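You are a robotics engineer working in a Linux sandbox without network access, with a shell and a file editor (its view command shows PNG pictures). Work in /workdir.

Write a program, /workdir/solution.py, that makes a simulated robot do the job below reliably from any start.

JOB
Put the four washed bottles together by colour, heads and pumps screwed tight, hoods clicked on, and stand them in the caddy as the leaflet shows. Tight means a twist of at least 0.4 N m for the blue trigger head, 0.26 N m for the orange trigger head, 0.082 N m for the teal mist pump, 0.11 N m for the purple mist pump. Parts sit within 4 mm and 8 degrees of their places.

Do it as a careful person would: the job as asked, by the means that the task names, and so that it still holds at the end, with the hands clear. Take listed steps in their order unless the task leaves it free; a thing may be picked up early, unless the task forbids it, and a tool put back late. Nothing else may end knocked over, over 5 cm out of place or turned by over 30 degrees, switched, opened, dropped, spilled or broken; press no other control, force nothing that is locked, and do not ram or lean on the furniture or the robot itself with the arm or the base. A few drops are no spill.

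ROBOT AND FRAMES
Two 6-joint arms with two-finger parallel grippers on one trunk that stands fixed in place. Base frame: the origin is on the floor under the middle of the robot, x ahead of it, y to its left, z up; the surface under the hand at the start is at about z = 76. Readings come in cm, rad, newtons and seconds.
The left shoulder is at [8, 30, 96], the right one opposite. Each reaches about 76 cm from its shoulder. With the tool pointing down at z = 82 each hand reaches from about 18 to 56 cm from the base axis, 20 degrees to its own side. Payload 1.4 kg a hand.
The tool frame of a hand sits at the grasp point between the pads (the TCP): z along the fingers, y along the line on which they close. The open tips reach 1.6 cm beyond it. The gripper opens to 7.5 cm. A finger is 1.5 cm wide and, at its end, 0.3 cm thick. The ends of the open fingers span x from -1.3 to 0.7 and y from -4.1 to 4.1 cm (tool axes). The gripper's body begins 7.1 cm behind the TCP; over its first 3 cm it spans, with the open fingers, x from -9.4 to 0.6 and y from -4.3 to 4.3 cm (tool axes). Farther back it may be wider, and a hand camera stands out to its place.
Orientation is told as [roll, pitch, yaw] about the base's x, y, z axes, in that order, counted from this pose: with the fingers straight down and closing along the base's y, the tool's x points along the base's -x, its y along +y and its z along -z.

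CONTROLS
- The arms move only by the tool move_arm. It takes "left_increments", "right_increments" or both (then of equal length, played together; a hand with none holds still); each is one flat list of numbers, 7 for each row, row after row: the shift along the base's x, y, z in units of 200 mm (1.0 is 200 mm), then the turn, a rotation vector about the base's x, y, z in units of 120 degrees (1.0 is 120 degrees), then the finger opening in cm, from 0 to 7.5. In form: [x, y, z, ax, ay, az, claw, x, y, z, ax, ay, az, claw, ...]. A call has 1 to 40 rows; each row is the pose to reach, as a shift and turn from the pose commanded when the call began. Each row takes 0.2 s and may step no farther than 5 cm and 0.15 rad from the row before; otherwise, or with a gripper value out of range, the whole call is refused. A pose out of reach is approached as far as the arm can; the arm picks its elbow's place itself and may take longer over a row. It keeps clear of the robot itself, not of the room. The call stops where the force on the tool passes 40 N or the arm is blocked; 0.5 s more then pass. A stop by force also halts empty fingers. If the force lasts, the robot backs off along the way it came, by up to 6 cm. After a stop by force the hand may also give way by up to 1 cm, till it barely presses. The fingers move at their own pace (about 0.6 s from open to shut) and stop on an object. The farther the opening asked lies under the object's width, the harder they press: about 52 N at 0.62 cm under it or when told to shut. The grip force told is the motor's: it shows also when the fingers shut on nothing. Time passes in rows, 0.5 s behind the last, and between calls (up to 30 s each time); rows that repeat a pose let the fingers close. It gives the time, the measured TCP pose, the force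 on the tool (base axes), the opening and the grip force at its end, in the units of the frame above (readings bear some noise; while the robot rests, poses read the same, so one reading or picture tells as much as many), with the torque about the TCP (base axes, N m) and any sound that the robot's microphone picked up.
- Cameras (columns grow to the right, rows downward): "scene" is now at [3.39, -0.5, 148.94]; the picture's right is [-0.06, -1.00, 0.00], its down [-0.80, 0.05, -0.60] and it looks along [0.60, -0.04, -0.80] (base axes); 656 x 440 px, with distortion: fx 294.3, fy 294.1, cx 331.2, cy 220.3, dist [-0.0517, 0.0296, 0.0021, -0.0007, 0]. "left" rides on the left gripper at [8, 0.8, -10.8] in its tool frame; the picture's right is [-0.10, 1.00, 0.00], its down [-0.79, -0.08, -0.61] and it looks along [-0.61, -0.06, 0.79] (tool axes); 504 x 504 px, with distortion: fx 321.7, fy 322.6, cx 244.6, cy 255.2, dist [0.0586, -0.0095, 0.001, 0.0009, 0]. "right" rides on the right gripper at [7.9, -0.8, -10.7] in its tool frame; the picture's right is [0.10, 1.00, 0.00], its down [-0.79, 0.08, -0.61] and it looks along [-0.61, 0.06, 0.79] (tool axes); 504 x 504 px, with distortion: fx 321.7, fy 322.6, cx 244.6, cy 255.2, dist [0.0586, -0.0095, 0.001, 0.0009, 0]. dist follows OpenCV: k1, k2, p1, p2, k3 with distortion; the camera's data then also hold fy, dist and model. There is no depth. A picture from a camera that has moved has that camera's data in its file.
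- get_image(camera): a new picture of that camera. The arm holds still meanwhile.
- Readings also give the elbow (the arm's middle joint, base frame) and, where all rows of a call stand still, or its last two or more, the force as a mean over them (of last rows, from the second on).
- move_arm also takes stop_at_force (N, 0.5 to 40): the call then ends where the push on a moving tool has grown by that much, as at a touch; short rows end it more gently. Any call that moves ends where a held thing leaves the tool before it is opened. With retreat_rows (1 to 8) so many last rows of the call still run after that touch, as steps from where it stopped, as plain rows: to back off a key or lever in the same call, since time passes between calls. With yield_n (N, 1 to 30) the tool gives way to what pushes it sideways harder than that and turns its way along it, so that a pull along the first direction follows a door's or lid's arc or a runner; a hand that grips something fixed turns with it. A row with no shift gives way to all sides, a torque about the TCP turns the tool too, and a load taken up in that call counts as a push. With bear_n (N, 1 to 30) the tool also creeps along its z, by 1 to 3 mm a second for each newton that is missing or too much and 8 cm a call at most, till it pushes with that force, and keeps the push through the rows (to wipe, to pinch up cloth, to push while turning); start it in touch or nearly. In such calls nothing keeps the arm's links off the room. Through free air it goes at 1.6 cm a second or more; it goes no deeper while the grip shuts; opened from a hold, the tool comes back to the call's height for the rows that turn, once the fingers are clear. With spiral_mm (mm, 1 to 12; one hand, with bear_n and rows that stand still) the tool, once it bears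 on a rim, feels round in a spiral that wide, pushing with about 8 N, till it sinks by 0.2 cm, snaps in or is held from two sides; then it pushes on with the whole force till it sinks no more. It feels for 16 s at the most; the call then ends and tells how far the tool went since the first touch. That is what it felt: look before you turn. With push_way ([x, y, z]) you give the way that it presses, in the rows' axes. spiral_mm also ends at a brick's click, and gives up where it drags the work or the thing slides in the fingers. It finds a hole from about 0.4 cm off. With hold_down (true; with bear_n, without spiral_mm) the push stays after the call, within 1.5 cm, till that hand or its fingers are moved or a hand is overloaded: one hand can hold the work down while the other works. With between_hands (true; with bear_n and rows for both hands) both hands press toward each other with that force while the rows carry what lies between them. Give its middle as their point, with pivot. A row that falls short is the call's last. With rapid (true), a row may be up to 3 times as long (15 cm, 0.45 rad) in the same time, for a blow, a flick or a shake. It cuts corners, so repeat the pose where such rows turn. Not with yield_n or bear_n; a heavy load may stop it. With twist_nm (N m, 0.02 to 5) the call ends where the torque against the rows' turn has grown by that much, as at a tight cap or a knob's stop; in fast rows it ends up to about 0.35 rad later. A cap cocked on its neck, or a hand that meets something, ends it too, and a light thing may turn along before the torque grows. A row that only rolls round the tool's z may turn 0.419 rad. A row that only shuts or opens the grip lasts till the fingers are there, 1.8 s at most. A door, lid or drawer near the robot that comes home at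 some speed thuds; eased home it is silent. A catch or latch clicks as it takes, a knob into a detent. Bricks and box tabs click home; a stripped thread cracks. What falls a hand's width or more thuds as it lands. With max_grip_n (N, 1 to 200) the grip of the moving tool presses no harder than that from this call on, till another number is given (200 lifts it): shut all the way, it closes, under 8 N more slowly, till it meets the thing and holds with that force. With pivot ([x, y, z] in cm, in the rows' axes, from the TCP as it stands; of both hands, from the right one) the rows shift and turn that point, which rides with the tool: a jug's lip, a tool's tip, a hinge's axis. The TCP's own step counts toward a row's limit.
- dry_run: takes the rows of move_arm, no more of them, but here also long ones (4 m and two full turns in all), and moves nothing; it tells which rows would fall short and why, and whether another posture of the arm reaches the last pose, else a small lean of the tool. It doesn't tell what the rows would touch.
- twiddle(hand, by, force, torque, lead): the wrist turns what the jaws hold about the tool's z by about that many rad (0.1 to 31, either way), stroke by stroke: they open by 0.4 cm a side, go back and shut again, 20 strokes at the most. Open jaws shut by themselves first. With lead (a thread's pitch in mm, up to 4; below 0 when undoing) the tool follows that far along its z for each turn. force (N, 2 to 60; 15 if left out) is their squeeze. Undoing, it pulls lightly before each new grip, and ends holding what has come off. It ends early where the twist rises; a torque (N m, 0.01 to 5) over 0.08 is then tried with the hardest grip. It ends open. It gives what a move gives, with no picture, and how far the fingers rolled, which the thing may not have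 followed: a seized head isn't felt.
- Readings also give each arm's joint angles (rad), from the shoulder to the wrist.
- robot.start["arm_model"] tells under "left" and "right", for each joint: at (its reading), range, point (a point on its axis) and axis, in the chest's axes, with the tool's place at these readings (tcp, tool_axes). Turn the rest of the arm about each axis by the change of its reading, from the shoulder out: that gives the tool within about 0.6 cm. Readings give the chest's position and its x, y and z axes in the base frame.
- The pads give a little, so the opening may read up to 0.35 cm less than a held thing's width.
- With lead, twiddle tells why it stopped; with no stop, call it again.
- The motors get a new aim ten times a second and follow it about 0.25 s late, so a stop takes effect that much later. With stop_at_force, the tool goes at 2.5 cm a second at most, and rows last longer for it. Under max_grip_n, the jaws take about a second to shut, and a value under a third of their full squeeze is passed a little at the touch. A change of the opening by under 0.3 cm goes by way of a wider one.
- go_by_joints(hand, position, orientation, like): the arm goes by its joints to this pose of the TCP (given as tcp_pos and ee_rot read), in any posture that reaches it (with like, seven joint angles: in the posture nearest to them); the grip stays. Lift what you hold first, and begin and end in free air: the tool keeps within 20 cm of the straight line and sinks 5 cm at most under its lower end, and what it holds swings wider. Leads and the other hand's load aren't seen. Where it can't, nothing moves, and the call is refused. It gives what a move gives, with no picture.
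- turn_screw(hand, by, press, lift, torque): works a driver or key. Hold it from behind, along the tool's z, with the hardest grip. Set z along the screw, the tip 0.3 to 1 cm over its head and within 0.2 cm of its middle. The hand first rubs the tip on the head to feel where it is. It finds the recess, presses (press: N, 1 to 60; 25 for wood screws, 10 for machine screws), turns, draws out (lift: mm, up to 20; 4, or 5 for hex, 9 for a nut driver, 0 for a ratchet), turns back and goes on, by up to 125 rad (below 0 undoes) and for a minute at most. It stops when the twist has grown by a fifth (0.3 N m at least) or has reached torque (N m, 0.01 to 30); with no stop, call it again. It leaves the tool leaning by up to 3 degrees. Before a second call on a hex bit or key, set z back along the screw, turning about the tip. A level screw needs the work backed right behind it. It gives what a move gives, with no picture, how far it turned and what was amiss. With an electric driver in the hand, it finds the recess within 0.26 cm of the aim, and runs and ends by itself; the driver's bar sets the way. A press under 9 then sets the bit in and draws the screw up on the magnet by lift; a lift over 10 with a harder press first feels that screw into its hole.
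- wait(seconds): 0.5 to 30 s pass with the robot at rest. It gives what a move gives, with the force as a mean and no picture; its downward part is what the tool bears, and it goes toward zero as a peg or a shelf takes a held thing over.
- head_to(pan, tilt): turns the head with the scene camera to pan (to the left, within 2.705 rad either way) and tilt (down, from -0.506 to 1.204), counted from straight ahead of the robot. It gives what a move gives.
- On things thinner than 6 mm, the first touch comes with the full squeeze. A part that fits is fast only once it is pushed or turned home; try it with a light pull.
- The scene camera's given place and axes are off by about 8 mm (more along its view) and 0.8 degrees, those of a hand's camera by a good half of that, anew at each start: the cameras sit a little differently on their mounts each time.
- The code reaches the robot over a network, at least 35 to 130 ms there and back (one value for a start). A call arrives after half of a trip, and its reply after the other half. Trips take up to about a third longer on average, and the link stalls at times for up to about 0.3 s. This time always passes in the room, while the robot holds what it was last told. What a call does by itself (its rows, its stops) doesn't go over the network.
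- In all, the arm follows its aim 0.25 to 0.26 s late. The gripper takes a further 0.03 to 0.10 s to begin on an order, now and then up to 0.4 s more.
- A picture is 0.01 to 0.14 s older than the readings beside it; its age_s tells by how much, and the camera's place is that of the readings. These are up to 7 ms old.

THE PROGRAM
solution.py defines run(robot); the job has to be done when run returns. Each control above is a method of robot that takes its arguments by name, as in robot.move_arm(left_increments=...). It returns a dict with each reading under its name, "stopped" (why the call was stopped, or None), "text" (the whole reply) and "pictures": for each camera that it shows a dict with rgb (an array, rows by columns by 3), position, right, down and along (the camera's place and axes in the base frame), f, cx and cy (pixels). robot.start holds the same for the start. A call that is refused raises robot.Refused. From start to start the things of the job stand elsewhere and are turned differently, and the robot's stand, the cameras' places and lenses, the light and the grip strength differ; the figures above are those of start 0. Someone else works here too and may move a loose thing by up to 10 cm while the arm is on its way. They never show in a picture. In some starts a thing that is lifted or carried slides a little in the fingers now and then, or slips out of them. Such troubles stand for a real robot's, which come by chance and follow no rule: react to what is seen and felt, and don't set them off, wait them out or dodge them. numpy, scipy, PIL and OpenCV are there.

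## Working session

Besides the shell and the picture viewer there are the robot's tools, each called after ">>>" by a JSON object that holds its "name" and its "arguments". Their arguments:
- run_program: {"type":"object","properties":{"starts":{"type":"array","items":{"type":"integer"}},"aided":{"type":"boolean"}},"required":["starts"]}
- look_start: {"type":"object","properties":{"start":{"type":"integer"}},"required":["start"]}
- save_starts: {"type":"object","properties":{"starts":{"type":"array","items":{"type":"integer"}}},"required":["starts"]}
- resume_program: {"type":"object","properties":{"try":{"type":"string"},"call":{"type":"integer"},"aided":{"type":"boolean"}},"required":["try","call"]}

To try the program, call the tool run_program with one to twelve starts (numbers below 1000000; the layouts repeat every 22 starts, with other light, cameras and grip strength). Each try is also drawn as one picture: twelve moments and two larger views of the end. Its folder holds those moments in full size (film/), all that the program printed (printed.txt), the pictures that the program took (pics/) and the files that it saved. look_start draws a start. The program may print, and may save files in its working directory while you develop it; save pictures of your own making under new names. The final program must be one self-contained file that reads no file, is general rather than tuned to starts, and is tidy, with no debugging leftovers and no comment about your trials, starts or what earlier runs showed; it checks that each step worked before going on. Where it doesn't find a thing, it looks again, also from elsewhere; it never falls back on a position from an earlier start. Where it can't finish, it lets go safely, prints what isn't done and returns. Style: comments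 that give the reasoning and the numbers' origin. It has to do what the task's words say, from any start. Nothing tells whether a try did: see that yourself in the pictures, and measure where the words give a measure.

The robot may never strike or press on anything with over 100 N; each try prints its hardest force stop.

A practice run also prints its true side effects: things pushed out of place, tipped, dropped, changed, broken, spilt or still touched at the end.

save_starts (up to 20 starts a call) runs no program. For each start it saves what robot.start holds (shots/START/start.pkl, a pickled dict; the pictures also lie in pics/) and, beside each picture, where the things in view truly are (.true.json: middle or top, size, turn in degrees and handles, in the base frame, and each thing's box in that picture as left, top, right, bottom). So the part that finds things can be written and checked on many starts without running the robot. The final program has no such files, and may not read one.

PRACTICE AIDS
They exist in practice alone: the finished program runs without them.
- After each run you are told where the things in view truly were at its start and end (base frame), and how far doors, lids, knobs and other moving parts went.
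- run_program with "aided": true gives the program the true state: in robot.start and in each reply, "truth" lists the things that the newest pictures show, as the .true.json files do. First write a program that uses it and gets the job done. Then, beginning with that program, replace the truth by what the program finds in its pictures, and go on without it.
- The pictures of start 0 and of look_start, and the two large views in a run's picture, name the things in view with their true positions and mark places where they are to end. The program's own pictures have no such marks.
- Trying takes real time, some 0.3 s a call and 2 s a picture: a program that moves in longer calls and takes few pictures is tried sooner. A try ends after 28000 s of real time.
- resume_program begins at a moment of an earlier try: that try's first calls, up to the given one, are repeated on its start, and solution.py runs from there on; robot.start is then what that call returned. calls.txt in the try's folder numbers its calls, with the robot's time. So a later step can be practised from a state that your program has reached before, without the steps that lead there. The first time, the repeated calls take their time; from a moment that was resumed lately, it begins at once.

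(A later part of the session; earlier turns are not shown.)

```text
truly, at the start (base frame, cm): blue sprayer body middle [44.2, 3.6, 82.4], turned 14.0 degrees; teal mister body middle [45.4, 31.4, 81.0], turned -34.0 degrees; purple mister body middle [38.5, 19.5, 81.0], turned 43.0 degrees; orange sprayer body middle [46.9, 19.3, 82.4], turned 153.0 degrees; blue trigger head middle [60.4, -20.0, 84.7], turned 0.0 degrees; orange trigger head middle [55.0, -34.8, 79.0], turned -84.0 degrees; teal mist pump middle [50.5, -20.0, 82.6], turned -90.0 degrees; purple mist pump middle [50.5, -27.0, 82.6], turned -90.0 degrees; teal spray hood middle [36.3, -18.2, 77.2], turned 124.0 degrees; purple spray hood middle [44.9, -28.6, 77.8], turned -43.0 degrees; left bench drawer middle [54.8, 23.0, 63.3], slid to 0.0 (shut 0.0, open 31.0); right bench drawer middle [54.8, -39.0, 63.3], slid to 0.0 (shut 0.0, open 31.0); brown work mat middle [52.5, 0.0, 81.3], turned -90.0 degrees; bottle caddy middle [54.5, 0.0, 78.4], turned -90.0 degrees; bottle leaflet middle [78.5, -15.0, 89.3], turned -90.0 degrees; sponge middle [75.0, 53.0, 77.6]
truly, at the end (base frame, cm): blue sprayer body middle [54.5, 10.1, 83.2], turned -49.0 degrees; teal mister body middle [54.6, 2.9, 81.8], turned -46.0 degrees; purple mister body middle [54.6, -2.9, 81.8], turned 170.0 degrees; orange sprayer body middle [54.4, -10.2, 83.2], turned 73.0 degrees; blue trigger head middle [54.5, 10.8, 85.8], turned -89.0 degrees; orange trigger head middle [54.4, -9.6, 85.8], turned -89.0 degrees; teal mist pump middle [54.6, 2.9, 83.3], turned 164.0 degrees; purple mist pump middle [54.6, -2.9, 83.3], turned -61.0 degrees; teal spray hood middle [54.6, 2.9, 87.7], turned -123.0 degrees; purple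 spray hood middle [54.6, -2.9, 87.7], turned -3.0 degrees; blue gym shorts middle [55.7, 72.9, 79.5], its own corners (two of the hem, then the upper outer ends) [[56.9, 77.2, 76.1], [45.2, 76.5, 76.1], [44.0, 65.6, 76.5], [58.6, 63.1, 76.2]], the middle of its top edge [48.3, 70.3, 76.2], 18% lying open
truly, parts that move: left bench drawer slides from 0 (shut) to 310 (open) mm: 0 at the start, 0 to 0 on the way, 0 at the end; right bench drawer slides from 0 (shut) to 310 (open) mm: 0 at the start, 0 to 0 on the way, 0 at the end; kitchen scale tare button slides from 0 (shut) to 2 (open) mm: -0 at the start, -0 to -0 on the way, -0 at the end
screw the teal pump on
tighten the teal pump
put the teal hood on
stand the teal bottle in the caddy
screw the purple pump on
tighten the purple pump
put the purple hood on
click the purple hood on
stand the purple bottle in the caddy
screw the blue head on
the blue head does not go over its neck; trying again
screw the blue head on
screw the blue head on
tighten the blue head
stand the blue bottle in the caddy
screw the orange head on
the orange head is not where it was; trying again
screw the orange head on
screw the orange head on
tighten the orange head
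stand the orange bottle in the caddy
All four bottles stand finished in the caddy.

start 144: the program ran to its end; ended at 1569 s after 868 calls; force stops 0; side effects: none; picture: runs/037_start144/film.png
truly, at the start (base frame, cm): blue sprayer body middle [40.6, 41.2, 82.4], turned 31.0 degrees; teal mister body middle [50.6, 42.3, 81.0], turned 169.0 degrees; purple mister body middle [73.2, 17.7, 77.6], turned -92.0 degrees; orange sprayer body middle [55.3, 52.2, 78.5], turned -171.0 degrees; blue trigger head middle [57.5, -18.5, 79.0], turned -83.0 degrees; orange trigger head middle [58.8, -32.3, 79.0], turned -101.0 degrees; teal mist pump middle [50.5, -15.0, 82.6], turned -90.0 degrees; purple mist pump middle [50.5, -22.0, 82.6], turned -90.0 degrees; teal spray hood middle [46.8, -14.0, 77.8], turned -94.0 degrees; purple spray hood middle [46.4, -27.5, 77.8], turned 9.0 degrees
truly, at the end (base frame, cm): blue sprayer body middle [54.4, 15.1, 83.2], turned 19.0 degrees; teal mister body middle [54.6, 7.9, 81.8], turned -143.0 degrees; purple mister body middle [54.4, 2.3, 81.8], turned -40.0 degrees; orange sprayer body middle [54.4, -5.1, 83.2], turned -24.0 degrees; blue trigger head middle [54.4, 15.7, 85.8], turned -90.0 degrees; orange trigger head middle [54.4, -4.5, 85.8], turned -90.0 degrees; teal mist pump middle [54.6, 7.9, 83.3], turned 124.0 degrees; purple mist pump middle [54.4, 2.3, 83.3], turned 129.0 degrees; teal spray hood middle [54.6, 7.9, 87.7], turned -142.0 degrees; purple spray hood middle [54.4, 2.3, 87.7], turned -134.0 degrees
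truly, parts that move: left bench drawer slides from 0 (shut) to 310 (open) mm: 0 at the start, 0 to 0 on the way, 0 at the end; right bench drawer slides from 0 (shut) to 310 (open) mm: 0 at the start, 0 to 0 on the way, 0 at the end; kitchen scale tare button slides from 0 (shut) to 2 (open) mm: -0 at the start, -0 to -0 on the way, -0 at the end
screw the teal pump on
tighten the teal pump
put the teal hood on
click the teal hood on
stand the teal bottle in the caddy
screw the purple pump on
screw the purple pump on
screw the purple pump on
tighten the purple pump
put the purple hood on
stand the purple bottle in the caddy
screw the blue head on
the blue head is not where it was; trying again
screw the blue head on
screw the blue head on
tighten the blue head
stand the blue bottle in the caddy
screw the orange head on
screw the orange head on
tighten the orange head
stand the orange bottle in the caddy
All four bottles stand finished in the caddy.

start 145: the program ran to its end; ended at 1183 s after 647 calls; force stops 0; side effects: none; picture: runs/037_start145/film.png
truly, at the start (base frame, cm): blue sprayer body middle [39.3, 36.8, 82.4], turned -122.0 degrees; teal mister body middle [33.3, -5.5, 81.0], turned 4.0 degrees; purple mister body middle [60.8, 13.1, 81.0], turned 101.0 degrees; orange sprayer body middle [39.7, 16.9, 82.4], turned 38.0 degrees; blue trigger head middle [55.4, -20.0, 84.7], turned 0.0 degrees; orange trigger head middle [56.4, -54.0, 79.2], turned -162.0 degrees; teal mist pump middle [45.5, -20.0, 82.6], turned -90.0 degrees; purple mist pump middle [45.5, -27.0, 82.6], turned -90.0 degrees; teal spray hood middle [30.4, -14.8, 77.2], turned -62.0 degrees; purple spray hood middle [38.3, -29.4, 77.8], turned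 -64.0 degrees; left bench drawer middle [49.8, 23.0, 63.3], slid to 0.0 (shut 0.0, open 31.0); right bench drawer middle [49.8, -39.0, 63.3], slid to 0.0 (shut 0.0, open 31.0); brown work mat middle [47.5, 0.0, 81.3], turned -90.0 degrees; bottle caddy middle [49.5, 0.0, 78.4], turned -90.0 degrees; bottle leaflet middle [73.5, -15.0, 89.3], turned -90.0 degrees; sponge middle [70.0, 53.0, 77.6]
truly, at the end (base frame, cm): blue sprayer body middle [49.6, 10.1, 83.2], turned -83.0 degrees; teal mister body middle [49.6, 2.8, 81.8], turned 88.0 degrees; purple mister body middle [49.6, -2.8, 81.8], turned 89.0 degrees; orange sprayer body middle [49.5, -10.3, 83.2], turned 178.0 degrees; blue trigger head middle [49.6, 10.7, 85.8], turned -88.0 degrees; orange trigger head middle [49.5, -9.6, 85.8], turned -90.0 degrees; teal mist pump middle [49.6, 2.8, 83.3], turned -55.0 degrees; purple mist pump middle [49.6, -2.8, 83.3], turned -79.0 degrees; teal spray hood middle [49.6, 2.8, 87.7], turned -88.0 degrees; purple spray hood middle [49.6, -2.8, 87.7], turned 174.0 degrees; blue gym shorts middle [50.7, 72.9, 79.5], its own corners (two of the hem, then the upper outer ends) [[51.9, 77.2, 76.1], [40.2, 76.5, 76.1], [39.0, 65.6, 76.5], [53.6, 63.1, 76.2]], the middle of its top edge [43.3, 70.3, 76.2], 18% lying open
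truly, parts that move: left bench drawer slides from 0 (shut) to 310 (open) mm: 0 at the start, 0 to 0 on the way, 0 at the end; right bench drawer slides from 0 (shut) to 310 (open) mm: 0 at the start, 0 to 0 on the way, 0 at the end; kitchen scale tare button slides from 0 (shut) to 2 (open) mm: -0 at the start, -0 to -0 on the way, -0 at the end
screw the teal pump on
tighten the teal pump
put the teal hood on
stand the teal bottle in the caddy
screw the purple pump on
tighten the purple pump
put the purple hood on
stand the purple bottle in the caddy
screw the blue head on
screw the blue head on
tighten the blue head
stand the blue bottle in the caddy
screw the orange head on
the orange head is not where it was; trying again
screw the orange head on
screw the orange head on
tighten the orange head
stand the orange bottle in the caddy
All four bottles stand finished in the caddy.

start 146: the program ran to its end; ended at 1834 s after 884 calls; force stops 0; side effects: none; picture: runs/037_start146/film.png
truly, at the start (base frame, cm): blue sprayer body middle [48.1, 15.4, 82.4], turned -173.0 degrees; teal mister body middle [33.3, -10.5, 81.0], turned -25.0 degrees; purple mister body middle [68.2, 21.7, 77.6], turned 89.0 degrees; orange sprayer body middle [46.7, 31.4, 82.4], turned 103.0 degrees; blue trigger head middle [53.7, -24.4, 82.9], turned -163.0 degrees; orange trigger head middle [51.3, -41.1, 78.5], turned -162.0 degrees; teal mist pump middle [45.4, -25.0, 82.6], turned -89.0 degrees; purple mist pump middle [45.5, -32.0, 82.6], turned -90.0 degrees; teal spray hood middle [34.6, -25.4, 77.8], turned 153.0 degrees; purple spray hood middle [41.0, -39.6, 77.8], turned 174.0 degrees; brown work mat middle [47.5, -5.0, 81.3], turned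 -90.0 degrees; bottle caddy middle [49.5, -5.0, 78.4], turned -90.0 degrees; left bench drawer middle [49.8, 18.0, 63.3], slid to 0.0 (shut 0.0, open 31.0); right bench drawer middle [49.8, -44.0, 63.3], slid to 0.0 (shut 0.0, open 31.0); bottle leaflet middle [73.5, -20.0, 89.3], turned -90.0 degrees; sponge middle [70.0, 48.0, 77.6]
truly, at the end (base frame, cm): blue sprayer body middle [28.9, -43.1, 2.8], turned 33.0 degrees; teal mister body middle [49.4, -2.2, 81.8], turned 111.0 degrees; purple mister body middle [49.4, -7.9, 81.8], turned 75.0 degrees; orange sprayer body middle [49.5, -15.4, 83.2], turned 114.0 degrees; blue trigger head middle [42.6, 6.9, 78.7], turned 111.0 degrees; orange trigger head middle [49.6, -14.7, 85.8], turned -91.0 degrees; teal mist pump middle [49.4, -2.2, 83.3], turned 131.0 degrees; purple mist pump middle [49.4, -7.9, 83.3], turned 125.0 degrees; teal spray hood middle [49.4, -2.2, 87.7], turned -167.0 degrees; purple spray hood middle [49.4, -8.0, 87.7], turned -68.0 degrees; blue gym shorts middle [50.7, 67.9, 79.5], its own corners (two of the hem, then the upper outer ends) [[51.9, 72.2, 76.1], [40.2, 71.5, 76.1], [39.0, 60.6, 76.5], [53.6, 58.1, 76.2]], the middle of its top edge [43.3, 65.3, 76.2], 18% lying open
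truly, parts that move: left bench drawer slides from 0 (shut) to 310 (open) mm: 0 at the start, 0 to 0 on the way, 0 at the end; right bench drawer slides from 0 (shut) to 310 (open) mm: 0 at the start, 0 to 0 on the way, 0 at the end; kitchen scale tare button slides from 0 (shut) to 2 (open) mm: -0 at the start, -0 to -0 on the way, -0 at the end; soap pump slides from 0 (shut) to 13 (open) mm: -0 at the start, -0 to -0 on the way, -0 at the end
screw the teal pump on
tighten the teal pump
put the teal hood on
stand the teal bottle in the caddy
screw the purple pump on
tighten the purple pump
put the purple hood on
stand the purple bottle in the caddy
screw the blue head on
the tube of the blue head missed the neck; trying again
screw the blue head on
the tube of the blue head missed the neck; trying again
the blue head is not where it was; trying again
screw the orange head on
screw the orange head on
tighten the orange head
stand the orange bottle in the caddy
find the blue body
the blue body is nowhere to be seen; trying again
find the blue body
the blue body is nowhere to be seen; trying again
find the blue body
the blue body is nowhere to be seen; trying again
Not done: find the blue body

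start 147: the program ran to its end; ended at 1096 s after 619 calls; force stops 0; side effects: none; picture: runs/037_start147/film.png
truly, at the start (base frame, cm): blue sprayer body middle [53.8, -1.5, 82.4], turned -52.0 degrees; teal mister body middle [28.7, -25.6, 81.0], turned -163.0 degrees; purple mister body middle [36.8, 7.4, 81.0], turned -121.0 degrees; orange sprayer body middle [29.9, 0.1, 82.4], turned -38.0 degrees; blue trigger head middle [50.4, -35.0, 84.7], turned 0.0 degrees; orange trigger head middle [47.1, -51.6, 79.0], turned -122.0 degrees; teal mist pump middle [40.5, -35.0, 82.6], turned -90.0 degrees; purple mist pump middle [40.5, -42.0, 82.6], turned -90.0 degrees; teal spray hood middle [32.4, -37.8, 77.8], turned -114.0 degrees; purple spray hood middle [35.1, -46.4, 77.8], turned 35.0 degrees; sponge middle [65.0, 38.0, 77.6]; blue gym shorts middle [45.7, 57.9, 79.5], its own corners (two of the hem, then the upper outer ends) [[46.9, 62.2, 76.1], [35.2, 61.5, 76.1], [34.0, 50.6, 76.5], [48.6, 48.1, 76.2]], the middle of its top edge [38.3, 55.3, 76.2], 18% lying open; left bench drawer middle [44.8, 8.0, 63.3], slid to 0.0 (shut 0.0, open 31.0); right bench drawer middle [44.8, -54.0, 63.3], slid to 0.0 (shut 0.0, open 31.0)
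truly, at the end (base frame, cm): blue sprayer body middle [44.4, -5.0, 83.2], turned 140.0 degrees; teal mister body middle [44.4, -12.2, 81.8], turned 53.0 degrees; purple mister body middle [44.5, -17.9, 81.8], turned -37.0 degrees; orange sprayer body middle [44.6, -25.2, 83.2], turned -133.0 degrees; blue trigger head middle [44.4, -4.3, 85.8], turned -90.0 degrees; orange trigger head middle [44.6, -24.6, 85.8], turned -91.0 degrees; teal mist pump middle [44.4, -12.2, 83.3], turned -114.0 degrees; purple mist pump middle [44.5, -17.9, 83.3], turned -38.0 degrees; teal spray hood middle [44.4, -12.2, 87.7], turned 108.0 degrees; purple spray hood middle [44.5, -17.9, 87.7], turned 98.0 degrees; blue gym shorts middle [45.7, 57.9, 79.5], its own corners (two of the hem, then the upper outer ends) [[46.9, 62.2, 76.1], [35.2, 61.5, 76.1], [34.0, 50.6, 76.5], [48.6, 48.1, 76.2]], the middle of its top edge [38.3, 55.3, 76.2], 18% lying open
truly, parts that move: left bench drawer slides from 0 (shut) to 310 (open) mm: 0 at the start, 0 to 0 on the way, 0 at the end; right bench drawer slides from 0 (shut) to 310 (open) mm: 0 at the start, 0 to 0 on the way, 0 at the end
screw the teal pump on
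tighten the teal pump
put the teal hood on
click the teal hood on
stand the teal bottle in the caddy
screw the purple pump on
screw the purple pump on
the purple pump lies otherwise than it seemed; trying again
screw the purple pump on
tighten the purple pump
put the purple hood on
stand the purple bottle in the caddy
screw the blue head on
screw the blue head on
tighten the blue head
stand the blue bottle in the caddy
screw the orange head on
screw the orange head on
tighten the orange head
stand the orange bottle in the caddy
All four bottles stand finished in the caddy.

start 149: the program ran to its end; ended at 1953 s after 1017 calls; force stops 0; side effects: none; picture: runs/037_start149/film.png
truly, at the start (base frame, cm): blue sprayer body middle [34.5, -1.9, 82.4], turned -142.0 degrees; teal mister body middle [31.2, 14.7, 81.0], turned 157.0 degrees; purple mister body middle [57.1, 19.7, 81.0], turned -114.0 degrees; orange sprayer body middle [50.6, 31.9, 82.4], turned -162.0 degrees; blue trigger head middle [48.0, -27.9, 79.0], turned -80.0 degrees; teal mist pump middle [40.5, -25.0, 82.6], turned -90.0 degrees; purple mist pump middle [40.5, -32.0, 82.6], turned -90.0 degrees; teal spray hood middle [29.7, -20.2, 77.8], turned 59.0 degrees; purple spray hood middle [30.8, -33.3, 77.8], turned 169.0 degrees; brown work mat middle [42.5, -5.0, 81.3], turned -90.0 degrees; bottle caddy middle [44.5, -5.0, 78.4], turned -90.0 degrees; blue gym shorts middle [45.7, 67.9, 79.5], its own corners (two of the hem, then the upper outer ends) [[46.9, 72.2, 76.1], [35.3, 71.5, 76.1], [34.1, 60.6, 76.5], [48.7, 58.1, 76.2]], the middle of its top edge [38.3, 65.3, 76.2], 18% lying open; bottle leaflet middle [68.5, -20.0, 89.3], turned -90.0 degrees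; sponge middle [65.0, 48.0, 77.6]; right bench drawer middle [44.8, -44.0, 63.3], slid to 0.0 (shut 0.0, open 31.0)
truly, at the end (base frame, cm): blue sprayer body middle [44.6, 5.0, 83.2], turned -71.0 degrees; teal mister body middle [44.7, -2.2, 81.8], turned -42.0 degrees; purple mister body middle [44.5, -7.8, 81.8], turned -92.0 degrees; orange sprayer body middle [44.5, -15.4, 83.2], turned -72.0 degrees; blue trigger head middle [44.6, 5.6, 85.8], turned -90.0 degrees; orange trigger head middle [44.5, -14.8, 85.8], turned -91.0 degrees; teal mist pump middle [44.7, -2.2, 83.3], turned 45.0 degrees; purple mist pump middle [44.5, -7.8, 83.3], turned -64.0 degrees; teal spray hood middle [44.7, -2.2, 87.7], turned 17.0 degrees; purple spray hood middle [44.5, -7.8, 87.7], turned -106.0 degrees; blue gym shorts middle [45.7, 67.9, 79.5], its own corners (two of the hem, then the upper outer ends) [[46.9, 72.2, 76.1], [35.3, 71.5, 76.1], [34.1, 60.6, 76.5], [48.7, 58.1, 76.2]], the middle of its top edge [38.3, 65.3, 76.2], 18% lying open
truly, parts that move: right bench drawer slides from 0 (shut) to 310 (open) mm: 0 at the start, 0 to 0 on the way, 0 at the end; left bench drawer slides from 0 (shut) to 310 (open) mm: 0 at the start, 0 to 0 on the way, 0 at the end; kitchen scale tare button slides from 0 (shut) to 2 (open) mm: -0 at the start, -0 to -0 on the way, -0 at the end
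screw the teal pump on
tighten the teal pump
put the teal hood on
stand the teal bottle in the caddy
screw the purple pump on
screw the purple pump on
screw the purple pump on
screw the purple pump on
screw the purple pump on
screw the purple pump on
tighten the purple pump
put the purple hood on
stand the purple bottle in the caddy
screw the orange head on
the orange head is caught on something; trying again
screw the orange head on
screw the orange head on
screw the orange head on
screw the orange head on
screw the orange head on
screw the orange head on
screw the orange head on
tighten the orange head
stand the orange bottle in the caddy
screw the blue head on
screw the blue head on
tighten the blue head
stand the blue bottle in the caddy
All four bottles stand finished in the caddy.
```

```bash
cd /workdir; nproc; ls runs/037_start140 | head; head -12 runs/037_start140/printed.txt; wc -l runs/037_start140/printed.txt; grep -n "" runs/037_start140/calls.txt | sed -n '300,345p' | cut -c1-220; for s in 137 138 139 140 141 145 146 147; do echo $s $(ls -la --time-style=full-iso runs/037_start$s/calls.txt | awk '{print $7}'); done
```

```text
2
calls.txt
film
film.png
pics
printed.txt
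solution.py
screw the teal pump on
tighten the teal pump
put the teal hood on
stand the teal bottle in the caddy
screw the purple pump on
screw the purple pump on
screw the purple pump on
screw the purple pump on
screw the purple pump on
screw the purple pump on
screw the purple pump on
screw the purple pump on
55 runs/037_start140/printed.txt
300:300 635.5 s move_arm
301:301 643.6 s move_arm
302:302 647.9 s move_arm
303:303 648.0 s get_image
304:304 650.1 s move_arm
305:305 650.2 s get_image
306:306 651.6 s move_arm
307:307 652.8 s move_arm
308:308 654.5 s move_arm
309:309 656.7 s move_arm
310:310 657.7 s move_arm
311:311 660.2 s move_arm
312:312 660.4 s get_image
313:313 667.4 s move_arm
314:314 675.1 s move_arm
315:315 675.3 s get_image
316:316 691.0 s move_arm
317:317 694.7 s move_arm
318:318 694.8 s get_image
319:319 697.1 s move_arm
320:320 697.2 s get_image
321:321 698.6 s move_arm
322:322 699.9 s move_arm
323:323 701.5 s move_arm
324:324 702.6 s move_arm
325:325 703.6 s move_arm
326:326 705.4 s move_arm
327:327 706.5 s move_arm
328:328 709.0 s move_arm
329:329 709.1 s get_image
330:330 719.8 s move_arm
331:331 726.9 s move_arm
332:332 728.1 s move_arm
333:333 728.3 s get_image
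334:334 742.8 s move_arm
335:335 743.6 s move_arm
336:336 749.1 s move_arm
337:337 749.2 s get_image
338:338 751.0 s move_arm
339:339 751.1 s get_image
340:340 752.3 s move_arm
341:341 753.3 s move_arm
342:342 754.3 s move_arm
343:343 755.3 s move_arm
344:344 756.4 s move_arm
345:345 757.4 s move_arm
137 00:00:00.000000000
138 00:00:00.000000000
139 00:00:00.000000000
140 00:00:00.000000000
141 00:00:00.000000000
145 00:00:00.000000000
146 00:00:00.000000000
147 00:00:00.000000000
```

View /workdir/runs/037_start140/film.png

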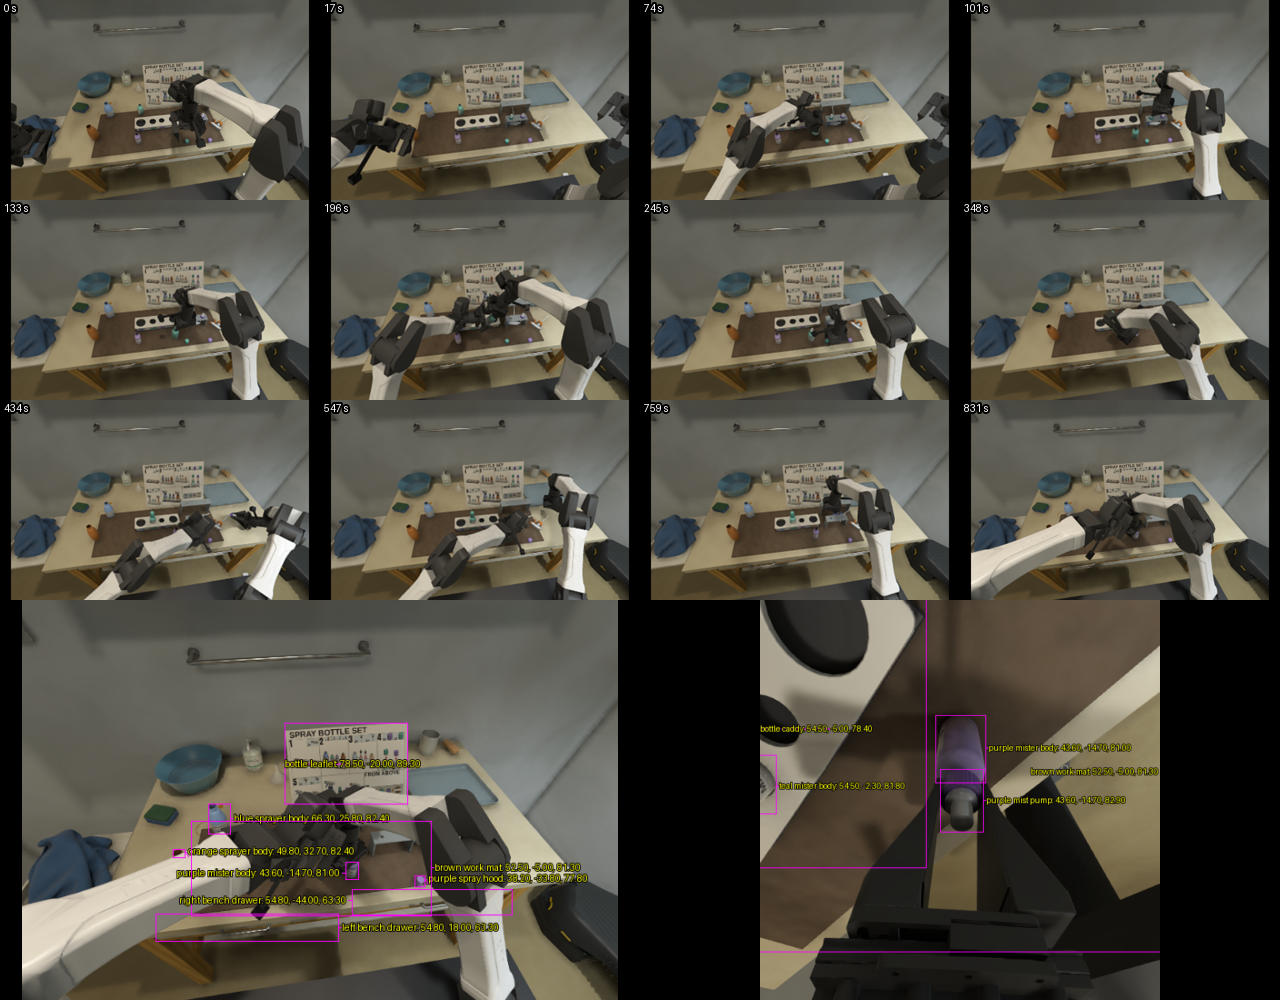

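View /workdir/runs/037_start146/film.png

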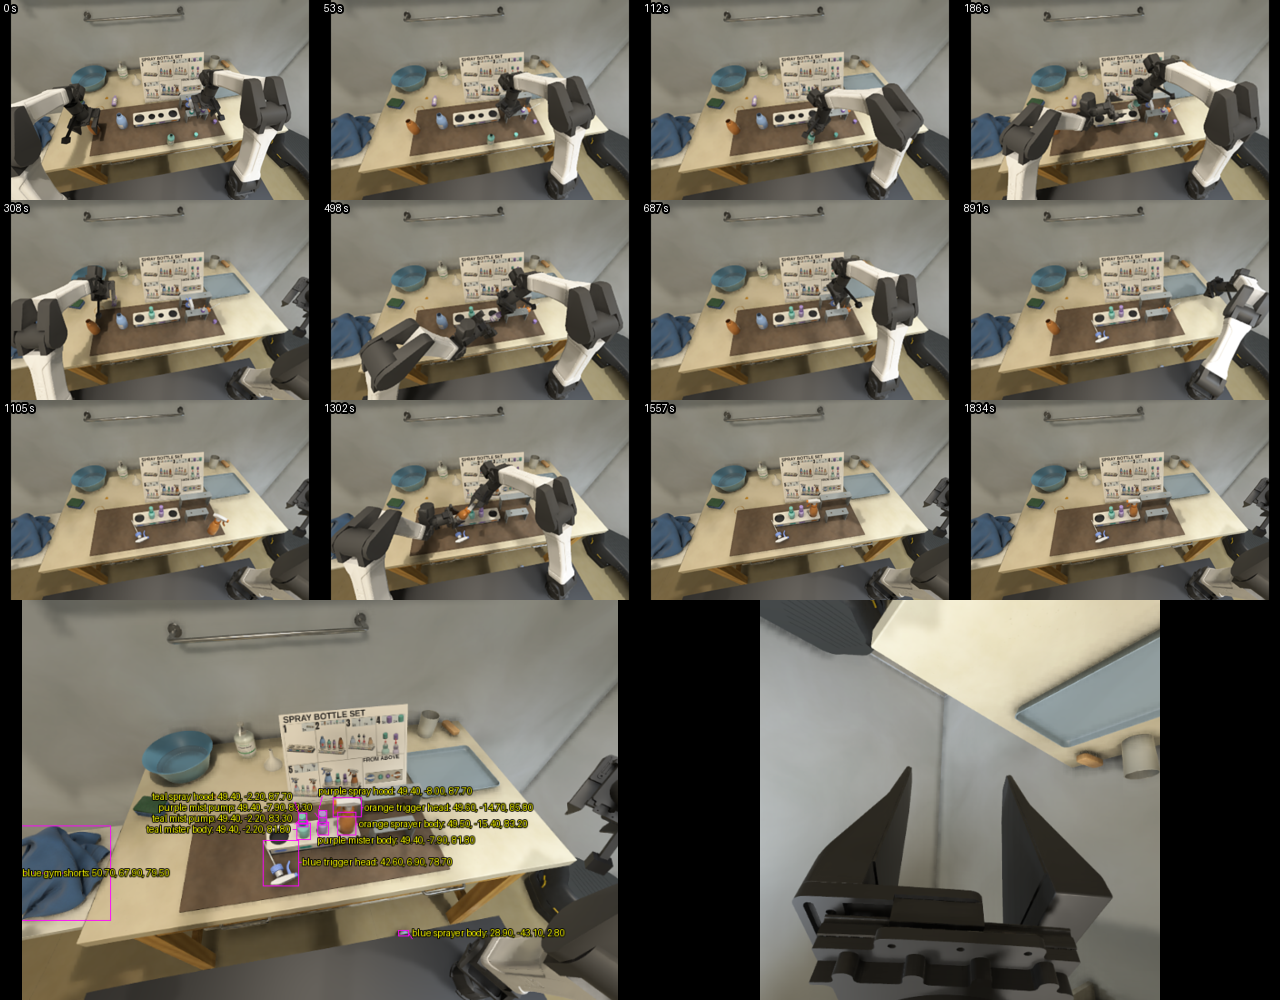

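```bash
cd /workdir; cat src/b_arm.py
```

```text
# ---------------------------------------------------------------------------------------------
# Arm kinematics. Lengths and joint ranges are those of robot.start["arm_model"]; the joint that
# cannot move is left out. A yaw joint carries three parallel pitch joints, then a side bend and
# a roll whose axes meet in the wrist point, so the inverse has a closed form.
# ---------------------------------------------------------------------------------------------

SIDE = {'left': 1, 'right': -1}
OTHER = {'left': 'right', 'right': 'left'}
JOINT_LOW = np.array([-2.583, -1.536, 0.035, -1.536, 0.035, -2.059])
JOINT_HIGH = np.array([3.019, 2.059, 3.054, 1.536, 3.107, 2.059])
UPPER_ARM, FOREARM, FOREARM_KINK, WRIST_LINK = 26.4, 25.22, 0.2402, 7.39
WRIST = np.array([-4.37, 0, -16.66])  # the wrist point in the tool frame
TOOL_DOWN = np.diag([-1.0, 1, -1, 1])


def chain(hand, q):
    """Shoulder, elbow, last pitch joint and wrist point, and the tool's pose."""
    q, s = np.moveaxis(np.asarray(q, float), -1, 0), SIDE[hand]
    azimuth, pitch = -s * q[0], q[1] + q[2] + q[3]

    def link(length, a):
        return length * np.stack([np.sin(a) * np.cos(azimuth), np.sin(a) * np.sin(azimuth), np.cos(a)], -1)
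    links = [link(2, np.pi / 2 + 0 * pitch) + [6, 30 * s, 96], link(UPPER_ARM, q[1]),
             link(FOREARM, q[1] + q[2] - FOREARM_KINK), link(WRIST_LINK, pitch)]
    joints = np.cumsum(np.stack(links, -2), -2)
    T = spin(2, azimuth) @ spin(1, pitch - np.pi) @ spin(0, s * (q[4] - np.pi / 2)) @ spin(2, s * q[5]) @ TOOL_DOWN
    T[..., :3, 3] = joints[..., 3, :] - T[..., :3, :3] @ WRIST
    return joints, T


def forward(hand, q):
    return chain(hand, q)[1]


def inverse(hand, T):
    """Joint angles for a tool pose. Out of reach, the elbow comes out beyond its range."""
    s = SIDE[hand]
    x, y, h = np.moveaxis(at(T, WRIST) - [6, 30 * s, 96], -1, 0)
    azimuth = np.arctan2(y, x)
    local = spin(2, -azimuth) @ T
    pitch = np.arctan2(local[..., 0, 2], local[..., 2, 2]) % (2 * np.pi)
    bend = np.arcsin(np.clip(local[..., 1, 2], -1, 1))
    rest = spin(0, -bend) @ spin(1, np.pi - pitch) @ local @ TOOL_DOWN
    r, h = np.hypot(x, y) - 2 - WRIST_LINK * np.sin(pitch), h - WRIST_LINK * np.cos(pitch)
    fold = (r * r + h * h - UPPER_ARM ** 2 - FOREARM ** 2) / (2 * UPPER_ARM * FOREARM)
    elbow = np.arccos(np.clip(fold, -1, 1))
    shoulder = np.arctan2(r, h) - np.arctan2(FOREARM * np.sin(elbow), UPPER_ARM + FOREARM * np.cos(elbow))
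    elbow = np.where(fold < 1, elbow + FOREARM_KINK, -fold)
    return np.stack([-s * azimuth, shoulder, elbow, pitch - shoulder - elbow, np.pi / 2 + s * bend,
                     s * np.arctan2(rest[..., 1, 0], rest[..., 0, 0])], -1)


def leeway(q):
    """How far, in rad, a posture is from a joint's end, a straight elbow or the wrist's dead point."""
    ends = np.minimum(q - JOINT_LOW, JOINT_HIGH - q).min(-1)
    return np.minimum(ends, np.minimum((q[..., 2] - FOREARM_KINK - 0.1) * 0.6, 1.4 - abs(q[..., 4] - np.pi / 2)))
```

```bash
cd /workdir; cat src/k_job.py
```

```text
# ---------------------------------------------------------------------------------------------
# The job
# ---------------------------------------------------------------------------------------------

def press(cell, arm, bottle, forces):
    """A hood snaps on at 8 to 10 N."""
    for force in forces:
        if not bottle.clicked:
            touch_down(cell, arm, force)


def on_pump(hood, bottle):
    off = at(inv(bottle.pose), hood.middle) - HOOD_SEAT * UP - hood.shape.centre
    return bottle.standing and norm(off[:2]) < 0.6 and abs(off[2]) < 0.9


def put_hood(cell, hood, bottle):
    """Sets a hood over its pump and, if it is held from straight above, presses it on."""
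    arm = cell.holder(hood)
    if arm or not on_pump(hood, bottle):  # one that slips out on its way down may land there by itself
        arm, goal = fetch_for(cell, hood, bottle, HOOD_SEAT, 2.5, twisting=4)
        T = bring(cell, arm, goal, 2.5, bottle, exactly=not arm.pick.twists)
        creep(cell, arm, shifted(T, 1.0 * UP))
        cell.settle(arm, shifted(T, 0.8 * UP))
        press(cell, arm, bottle, (6, 12, 16) if arm.pick.twists else (3,))
        if not (bottle.clicked or on_pump(hood, bottle)):
            raise Failed(f'the {hood} does not go over its pump')
    cell.join(bottle, hood)
    if arm:
        arm.held, arm.grip = bottle, inv(arm.pose) @ bottle.pose
        let_go(cell, arm)


def click_hood(cell, bottle):
    """A hood that is held a little askew does not snap, or pops off again. Let go, it rights itself
    under the fingertips."""
    tools, opening, found = turned(pose((bottle.shape.high[2] + FINGERTIP) * UP) @ TOOL_DOWN), np.full(24, 0.8), []
    for arm in cell.arms.values() if bottle.standing and not cell.holder(bottle) else ():
        T = bottle.pose @ tools
        leeways, gap = reachable(arm, T, opening, 3), room(arm, T, opening, opening, 0, standing_by(cell, arm, bottle))
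        usable = np.flatnonzero((leeways > 0.08) & (gap > 0.3))
        found += [(comfort(arm, T[i], leeways[i], gap[i]), arm, tools[i]) for i in usable]
    if not found:
        return restation(cell, bottle)
    _, arm, tool = max(found, key=lambda f: f[0])
    approach(cell, arm, bottle, lambda: bottle.pose @ tool, opening[0])
    hood = cell.take_apart(bottle)  # should it have fallen off, the pump itself would be pressed
    see_resting(cell, arm, hood, cell.hand_view(arm))
    cell.join(bottle, hood)
    come_in(cell, arm, backed(bottle.pose @ tool, 0.7))
    press(cell, arm, bottle, (6, 12, 16, 20))
    retreat(cell, arm)
    if not bottle.clicked:
        raise Failed(f'the hood of the {bottle} does not click on')


def place_in_caddy(bottle):
    """The leaflet shows both nozzles pointing to the left."""
    return pose([0, HOLES[bottle.colour][0], CADDY_FLOOR]) @ spin(2, np.pi / 2)


def stowed(bottle):
    """The job allows 4 mm and 8 degrees. A hole leaves its bottle only 1 mm of play, so one that is
    down in it is in its place, also if the caddy has slid a little. The nozzle's turn is seen to
    about 2 degrees."""
    T = inv(place_in_caddy(bottle)) @ bottle.pose
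    down = norm(T[:2, 3]) < 1.5 and abs(T[2, 3]) < 0.6
    return down and T[2, 2] > np.cos(5 * DEG) and (bottle.round or T[0, 0] > np.cos(5 * DEG))


def stow(cell, bottle):
    T, depth = place_in_caddy(bottle), CADDY_TOP - CADDY_FLOOR
    arm, goal = fetch(cell, bottle, Goal(turned(T) if bottle.round else T, depth + 0.6))
    T = bring(cell, arm, goal, depth + 0.6, exactly=True)
    cell.line(arm, shifted(T, 0.3 * UP), stop_at_force=12)
    touch_down(cell, arm, 4)
    if bottle.pose[2, 3] > CADDY_FLOOR + depth / 3:  # caught on the hole's rim
        cell.move(arm, [[0] * 6] * 4, bear_n=10, push_way=[0, 0, -1], spiral_mm=4)
        cell.note('text', 'SPIRAL', bottle.pose[:3, 3])
        touch_down(cell, arm, 4)
    sight(cell, arm, None)
    if bottle.pose[2, 3] > CADDY_FLOOR + depth / 3:
        raise Failed(f'the {bottle} does not go into its hole')
    let_go(cell, arm)
    if not cell.other(arm).parked:
        see_resting(cell, cell.other(arm), bottle, look(cell, cell.other(arm)))
    if not stowed(bottle):
        raise Failed(f'the {bottle} does not stand right in the caddy')


def next_step(cell, colour):
    """What is to be done next for one colour: a description, the function and its things."""
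    bottle, closure, hood = (cell.part(colour, kind) for kind in ('body', CLOSURE[colour], 'hood'))
    for thing in filter(None, (bottle, closure, hood)):
        if thing.missing:
            return f'find the {thing}', give_up, thing
    if closure:
        return f'screw the {closure} on', start_thread if on_neck(closure, bottle) else insert, closure, bottle
    if bottle.jams > 1 and not bottle.tight:
        return f'undo the jammed thread of the {bottle}', unscrew, bottle
    if not bottle.tight:
        return f'tighten the {colour} {CLOSURE[colour]}', tighten, bottle
    if hood:
        return f'put the {hood} on', put_hood, hood, bottle
    if 'hood' in bottle.kinds and not bottle.clicked:
        return f'click the {colour} hood on', click_hood, bottle
    if cell.holder(bottle) or not stowed(bottle):
        return f'stand the {bottle} in the caddy', stow, bottle


def give_up(_, thing):
    raise Failed(f'the {thing} is nowhere to be seen')


def get_ready(cell):
    """Raises the hands out of the head's view, and finds the furniture and the hand cameras' places."""
    for arm in cell.arms.values():
        cell.line(arm, shifted(arm.pose, max(0, 97.5 - arm.pose[2, 3]) * UP), 1)
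        cell.follow(arm, densely([arm.q, PARKED]))
    for pan, tilt in ((None, None), (0, 0.9), (-0.3, 0.9), (0.3, 0.9), (0, 0.65)):
        if pan is not None:
            cell.read(cell.robot.head_to(pan=pan, tilt=tilt))
        if cell.find_kit():
            break
    else:
        raise Failed('the caddy is nowhere to be seen')
    for arm in cell.arms.values():
        any(cell.find_fingers(arm) for _ in range(3))


def work(cell):
    """Takes the pumps before the heads, as the leaflet does, and a head in the rack before one that
    lies below. After three failures with one colour it goes on to the others and comes back, since
    one thing may lie in another's way."""
    lying = [t.colour for t in cell.things if t.kinds == ('head',) and not in_rack(t)]
    failures, in_a_row, checked = dict.fromkeys(sorted(CLOSURE, key=lambda c: c in lying), 0), 0, False
    while True:
        left = [colour for colour in failures if failures[colour] < 12 and next_step(cell, colour)]
        if checked and not left:
            return
        colour = min(left, key=lambda c: failures[c] // 3, default=None)
        try:
            for arm in cell.arms.values():
                if in_a_row:
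                    retreat(cell, arm)
                if arm.snagged or arm.held and in_a_row > 5:
                    unload(cell, arm)
                if arm.held and (arm.held.colour != colour or in_a_row > 1):
                    set_aside(cell, arm)
            if colour:
                find_missing(cell, colour)
                what, step, *things = next_step(cell, colour) or (None, None)
                cell.note('text', 'STEP', what)
                if step:
                    print(what)
                    step(cell, *things)
            else:
                look_over(cell)
            in_a_row, checked = 0, not colour
            for arm in cell.arms.values():
                arm.shy = 0.0
        except SETBACKS as reason:
            print(f'{reason}; trying again')
            cell.note('failed', reason)
            in_a_row += 1
            for c in [colour] if colour else failures:
                failures[c] += 3 if any(t.colour == c and t.searches for t in cell.things) else 1
            checked = in_a_row > 40


def look_over(cell):
    """A last look at the caddy, with the hands clear afterwards."""
    view = look_at(cell, cell.free_arms(), area((-3, 3), (-13, 13)) + 6 * UP, 30)
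    for bottle in cell.things if view else ():
        if not bottle.missing and stowed(bottle):
            level(bottle)
            bottle.missing = not refit(cell, bottle, [view], resting(bottle, 0.15, 3), least=0.55)
    park(cell, *cell.arms.values())


def run(robot):
    cell = Cell(robot)
    try:
        get_ready(cell)
        survey(cell, cell.things, overview(cell))
        work(cell)
    except SETBACKS as reason:
        print(reason)
    undone = [step[0] for step in (next_step(cell, colour) for colour in CLOSURE) if step]
    print('Not done: ' + ', '.join(undone) if undone else 'All four bottles stand finished in the caddy.')
```

```bash
cd /workdir; cat src/h_hands.py
```

```text
# ---------------------------------------------------------------------------------------------
# Taking a thing and setting it down. A picture before each touch and after each grasp puts the
# thing's pose right as that hand sees it, so that what is left of the arm's error cancels.
# ---------------------------------------------------------------------------------------------

def creep(cell, arm, T, force=20, partly=False):
    """A straight move among things. Joint friction alone reads as up to 15 N."""
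    stopped = cell.line(arm, T, partly=partly, stop_at_force=force)
    if stopped:
        raise Failed(f'the {arm.hand} hand met something: {stopped}')


def touch_down(cell, arm, force):
    """Sinks till the hand presses down with that force."""
    cell.move(arm, [[0] * 6] * 4, bear_n=force, push_way=[0, 0, -1])


def approach(cell, arm, thing, where, opening):
    """Brings the hand to BACK short of the pose that where() gives. It looks from farther off
    first, in case someone has moved the thing to where the hand is going."""
    park(cell, cell.other(arm))
    hovers = arm.posture(np.array([shifted(backed(where(), back), rise * UP)
                                   for back, rise in ((10, 4), (12, 1), (7, 5), (9, 0), (4, 4), (BACK, 0))]))
    gap = [clearance(arm, hovers, jaws, surroundings(cell, arm), arm.load) for jaws in (opening, arm.opening)]
    if np.min(gap, 0).max() < 0.8 and not arm.held:
        cell.jaws(arm, opening)
        gap.pop()
    travel(cell, arm, hovers[np.argmax(np.where(leeway(hovers) > 0.04, np.min(gap, 0).clip(max=0.8), -9))])
    if not arm.held:
        cell.jaws(arm, opening)
    see_resting(cell, arm, thing, look(cell, arm))
    travel(cell, arm, arm.posture(backed(where(), BACK)))
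    arm.refuge, view = arm.pose, look(cell, arm)
    see_resting(cell, arm, thing, view)
    if arm.held:
        see_held(cell, arm, view)


def come_in(cell, arm, T):
    """The joints' friction is the same all along a straight way, so the hand settles on the way in."""
    cell.line(arm, backed(T, BACK - 1))
    cell.line(arm, backed(T, 2.4))
    cell.settle(arm, backed(T, 2.4))
    creep(cell, arm, T)
    cell.settle(arm, T, 0.12)


def roomy(cell, arm, thing, T, least):
    """A finger that brushes a light bottle tips it. So on their straight way to or from T the
    fingers open wider than least, for as long as that gains more room at the thing than it costs
    elsewhere."""
    openings, own, others = np.minimum(least + np.arange(0, 2.5, 0.4), FULL_OPEN), 1.3, 0.8
    for tool in (backed(T, back) for back in (0, 1.5, 3, BACK)):
        points, margin = hand_points(arm.hand, tool, openings)
        on_fingers = probes(arm.hand)[1].any(1)
        own = np.minimum(own, (gaps(points, [(thing.shape, thing.pose)], 2, False) - margin / 2)[:, on_fingers].min(1))
        q = np.tile(arm.posture(tool), (len(openings), 1))
        others = np.minimum(others, clearance(arm, q, openings, cell.scenery(thing) + cell.other(arm).shapes()))
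    merits = sum(weight * (4 * np.minimum(gap, 0.4) + 0.7 * gap) for weight, gap in ((1, own), (2, others)))
    return openings[np.argmax(np.r_[np.diff(merits) < 0.02, True])]


def grasp(cell, thing, pick):
    arm = pick.arm
    cell.note('pick', thing, pick)
    park(cell, cell.other(arm))
    opening = roomy(cell, arm, thing, thing.pose @ pick.tool, pick.opening)
    approach(cell, arm, thing, lambda: thing.pose @ pick.tool, opening)
    T = thing.pose @ pick.tool
    if room(arm, T[None], np.array([opening]), np.array([pick.width]), 0, cell.scenery(thing))[0] < 0:
        raise Failed(f'the {thing} lies otherwise than it seemed')
    arm.pick = pick
    come_in(cell, arm, T)
    # Shutting centres the thing between the pads.
    grip = inv(arm.pose) @ thing.pose
    cell.jaws(arm, 0)
    thing.stationed = False
    if not max(SHUT, pick.width - 0.45) < arm.opening < pick.width + 0.25:
        thing.missing = True
        raise Failed(f'the fingers missed the {thing}')
    thing.losses = 0
    arm.held, arm.grip, arm.refuge = thing, pose((grip - inv(pick.tool))[:3, 3] * [1, 0, 1]) @ inv(pick.tool), None
    arm.locate()


def take(cell, thing, pick):
    grasp(cell, thing, pick)
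    creep(cell, pick.arm, shifted(pick.arm.pose, pick.lift * UP), 25, partly=pick.lift <= 3)
    see_held(cell, pick.arm, look(cell, pick.arm))


def let_go(cell, arm):
    thing, arm.held = arm.held, None
    arm.refuge = backed(arm.pose, BACK)
    cell.jaws(arm, roomy(cell, arm, thing, arm.pose, arm.pick.opening))
    arm.pick = None
    cell.line(arm, backed(arm.pose, BACK), partly=True)
    see_resting(cell, arm, thing, look(cell, arm))


def bring(cell, arm, goal, drop, base=None, exactly=False):
    """Takes what is held to drop over the goal, which may be a place on another thing, the base.
    Returns the tool's pose for the goal itself."""
    goal, thing = inv(base.pose) @ goal if base else goal, arm.held
    foot = thing.shape.low[2] * UP  # the point that goes in first

    def place():
        return (base.pose if base else HOME) @ goal
    park(cell, cell.other(arm))
    travel(cell, arm, arm.posture(shifted(place() @ inv(arm.grip), (drop + 0.8) * UP)))
    arm.refuge = arm.pose
    for _ in range(3):
        if exactly:
            seen = sight(cell, arm, base, place() @ inv(arm.grip))
        else:
            view = look(cell, arm)
            seen = see_held(cell, arm, view) or not base
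            if base:
                see_resting(cell, arm, base, view)
        if not seen:
            raise Failed(f'the {thing} does not show in the fingers')
        error = at(place(), foot) - at(thing.pose, foot)
        cell.settle(arm, shifted(place() @ inv(arm.grip), drop * UP), 0.08 if exactly else 0.12, at(arm.grip, foot))
        if norm(error[:2]) < 1 and angle(place()[:3, 2], thing.pose[:3, 2]) < 3 * DEG:
            break
    return place() @ inv(arm.grip)


def put_down(cell, arm, goal):
    T = bring(cell, arm, goal, 3)
    creep(cell, arm, shifted(T, 0.6 * UP))
    cell.settle(arm, shifted(T, 0.5 * UP), 0.15)
    creep(cell, arm, shifted(T, 0.1 * UP))
    touch_down(cell, arm, 3)
    let_go(cell, arm)


def unload(cell, arm):
    """Lets go of something that is held in an unknown way, low over a clear part of the mat."""
    x, y, around, tilt = RNG.uniform([-11, -30, 0, 0], [9, 32, 2 * np.pi, 0.6], (1500, 4)).T
    T = pose(np.c_[x, y, 0 * x + MAT_TOP + 3.5]) @ spin(2, around) @ spin(1, tilt) @ TOOL_DOWN
    free = gaps(T[:, :3, 3], cell.scenery(), 10, False)
    T = T[np.argmax(free + 30 * np.minimum(reachable(arm, T, np.zeros(len(T)), 14), 0.15))]
    park(cell, cell.other(arm))
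    cell.line(arm, shifted(arm.pose, 6 * UP), partly=True, stop_at_force=12)
    travel(cell, arm, arm.posture(shifted(T, 14 * UP)))
    cell.line(arm, T, stop_at_force=8)
    if arm.held:
        arm.held.missing = True
    arm.held, arm.pick, arm.snagged = None, None, False
    cell.jaws(arm, 4)
    cell.line(arm, shifted(T, 14 * UP), stop_at_force=20)


def set_aside(cell, arm, goal=None):
    """Sets down what is held: where it serves the goal, else where it rests well, else anyhow."""
    def choices():
        onward = stopovers(cell, arm.held, goal)
        yield onward
        yield stopovers(cell, arm.held, onward if goal else None)
        yield stopovers(cell, arm.held)
        T, _ = on_mat(cell, arm.held, 4000, RNG.uniform([40, -180], [140, 180], (500, 2)))
        yield Goal(T, 3, -12 * abs(T[:, 2, 2]), stopover=True)
    place = next((p for p in (find_place(cell, arm, c) for c in choices()) if p is not None), None)
    if place is None:
        return unload(cell, arm)
    put_down(cell, arm, place)


def advance(cell, thing, goal):
    """The Pick that takes a thing right to the goal. If there is none yet, it moves the thing on by
    one stage and returns None."""
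    if cell.holder(thing):
        return set_aside(cell, cell.holder(thing), goal)
    inspect(cell, thing)
    pick, direct = find_route(cell, thing, goal)
    if direct:
        return pick
    if not pick:
        return work_free(cell, thing)
    take(cell, thing, pick)
    put_down(cell, pick.arm, pick.goal)


def fetch(cell, thing, goal):
    """Gets a thing into a hand that can set it at the goal. Returns that arm and the pose to use."""
    for _ in range(16):
        arm = cell.holder(thing)
        place = find_place(cell, arm, goal) if arm else None
        if place is not None:
            return arm, place
        pick = advance(cell, thing, goal)
        if pick:
            take(cell, thing, pick)
    raise Failed(f'no grasp takes the {thing} where it has to go')


def stand(cell, bottle, station):
    put_down(cell, *fetch(cell, bottle, Goal(turned(station), 3)))
    bottle.stationed = True


def restation(cell, bottle):
    """Stands a bottle that cannot be worked on where it is at the best station elsewhere."""
    poses, _, stays = stations(cell, bottle)
    stand(cell, bottle, poses[min(int(stays), len(poses) - 1)])


def fetch_for(cell, part, bottle, height, drop, **needs):
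    """Like fetch, for a part that goes on a bottle at that height. The bottle is first stood at
    the station that serves this best."""
    def over(poses, merits, count):
        return Goal(turned(poses @ pose(height * UP), count), drop, np.repeat(merits, count), **needs)
    for _ in range(20):
        poses, merits, stays = stations(cell, bottle)
        arm = cell.holder(part)
        place = find_place(cell, arm, over(poses[:1], 0, 48)) if arm and stays else None
        if place is not None:
            return arm, place
        if cell.holder(bottle) or (arm and not stays):
            stand(cell, bottle, poses[np.argmax(merits - 0.08 * norm(poses[:, :3, 3] - part.middle, axis=1))])
            continue
        pick = advance(cell, part, over(poses, merits, 24))
        if pick:
            best = norm(poses[:, :2, 3] - pick.goal[:2, 3], axis=1).argmin()
            if stays and best == 0:
                take(cell, part, pick)
            else:
                stand(cell, bottle, poses[best])
    raise Failed(f'no grasp takes the {part} to its bottle')
```

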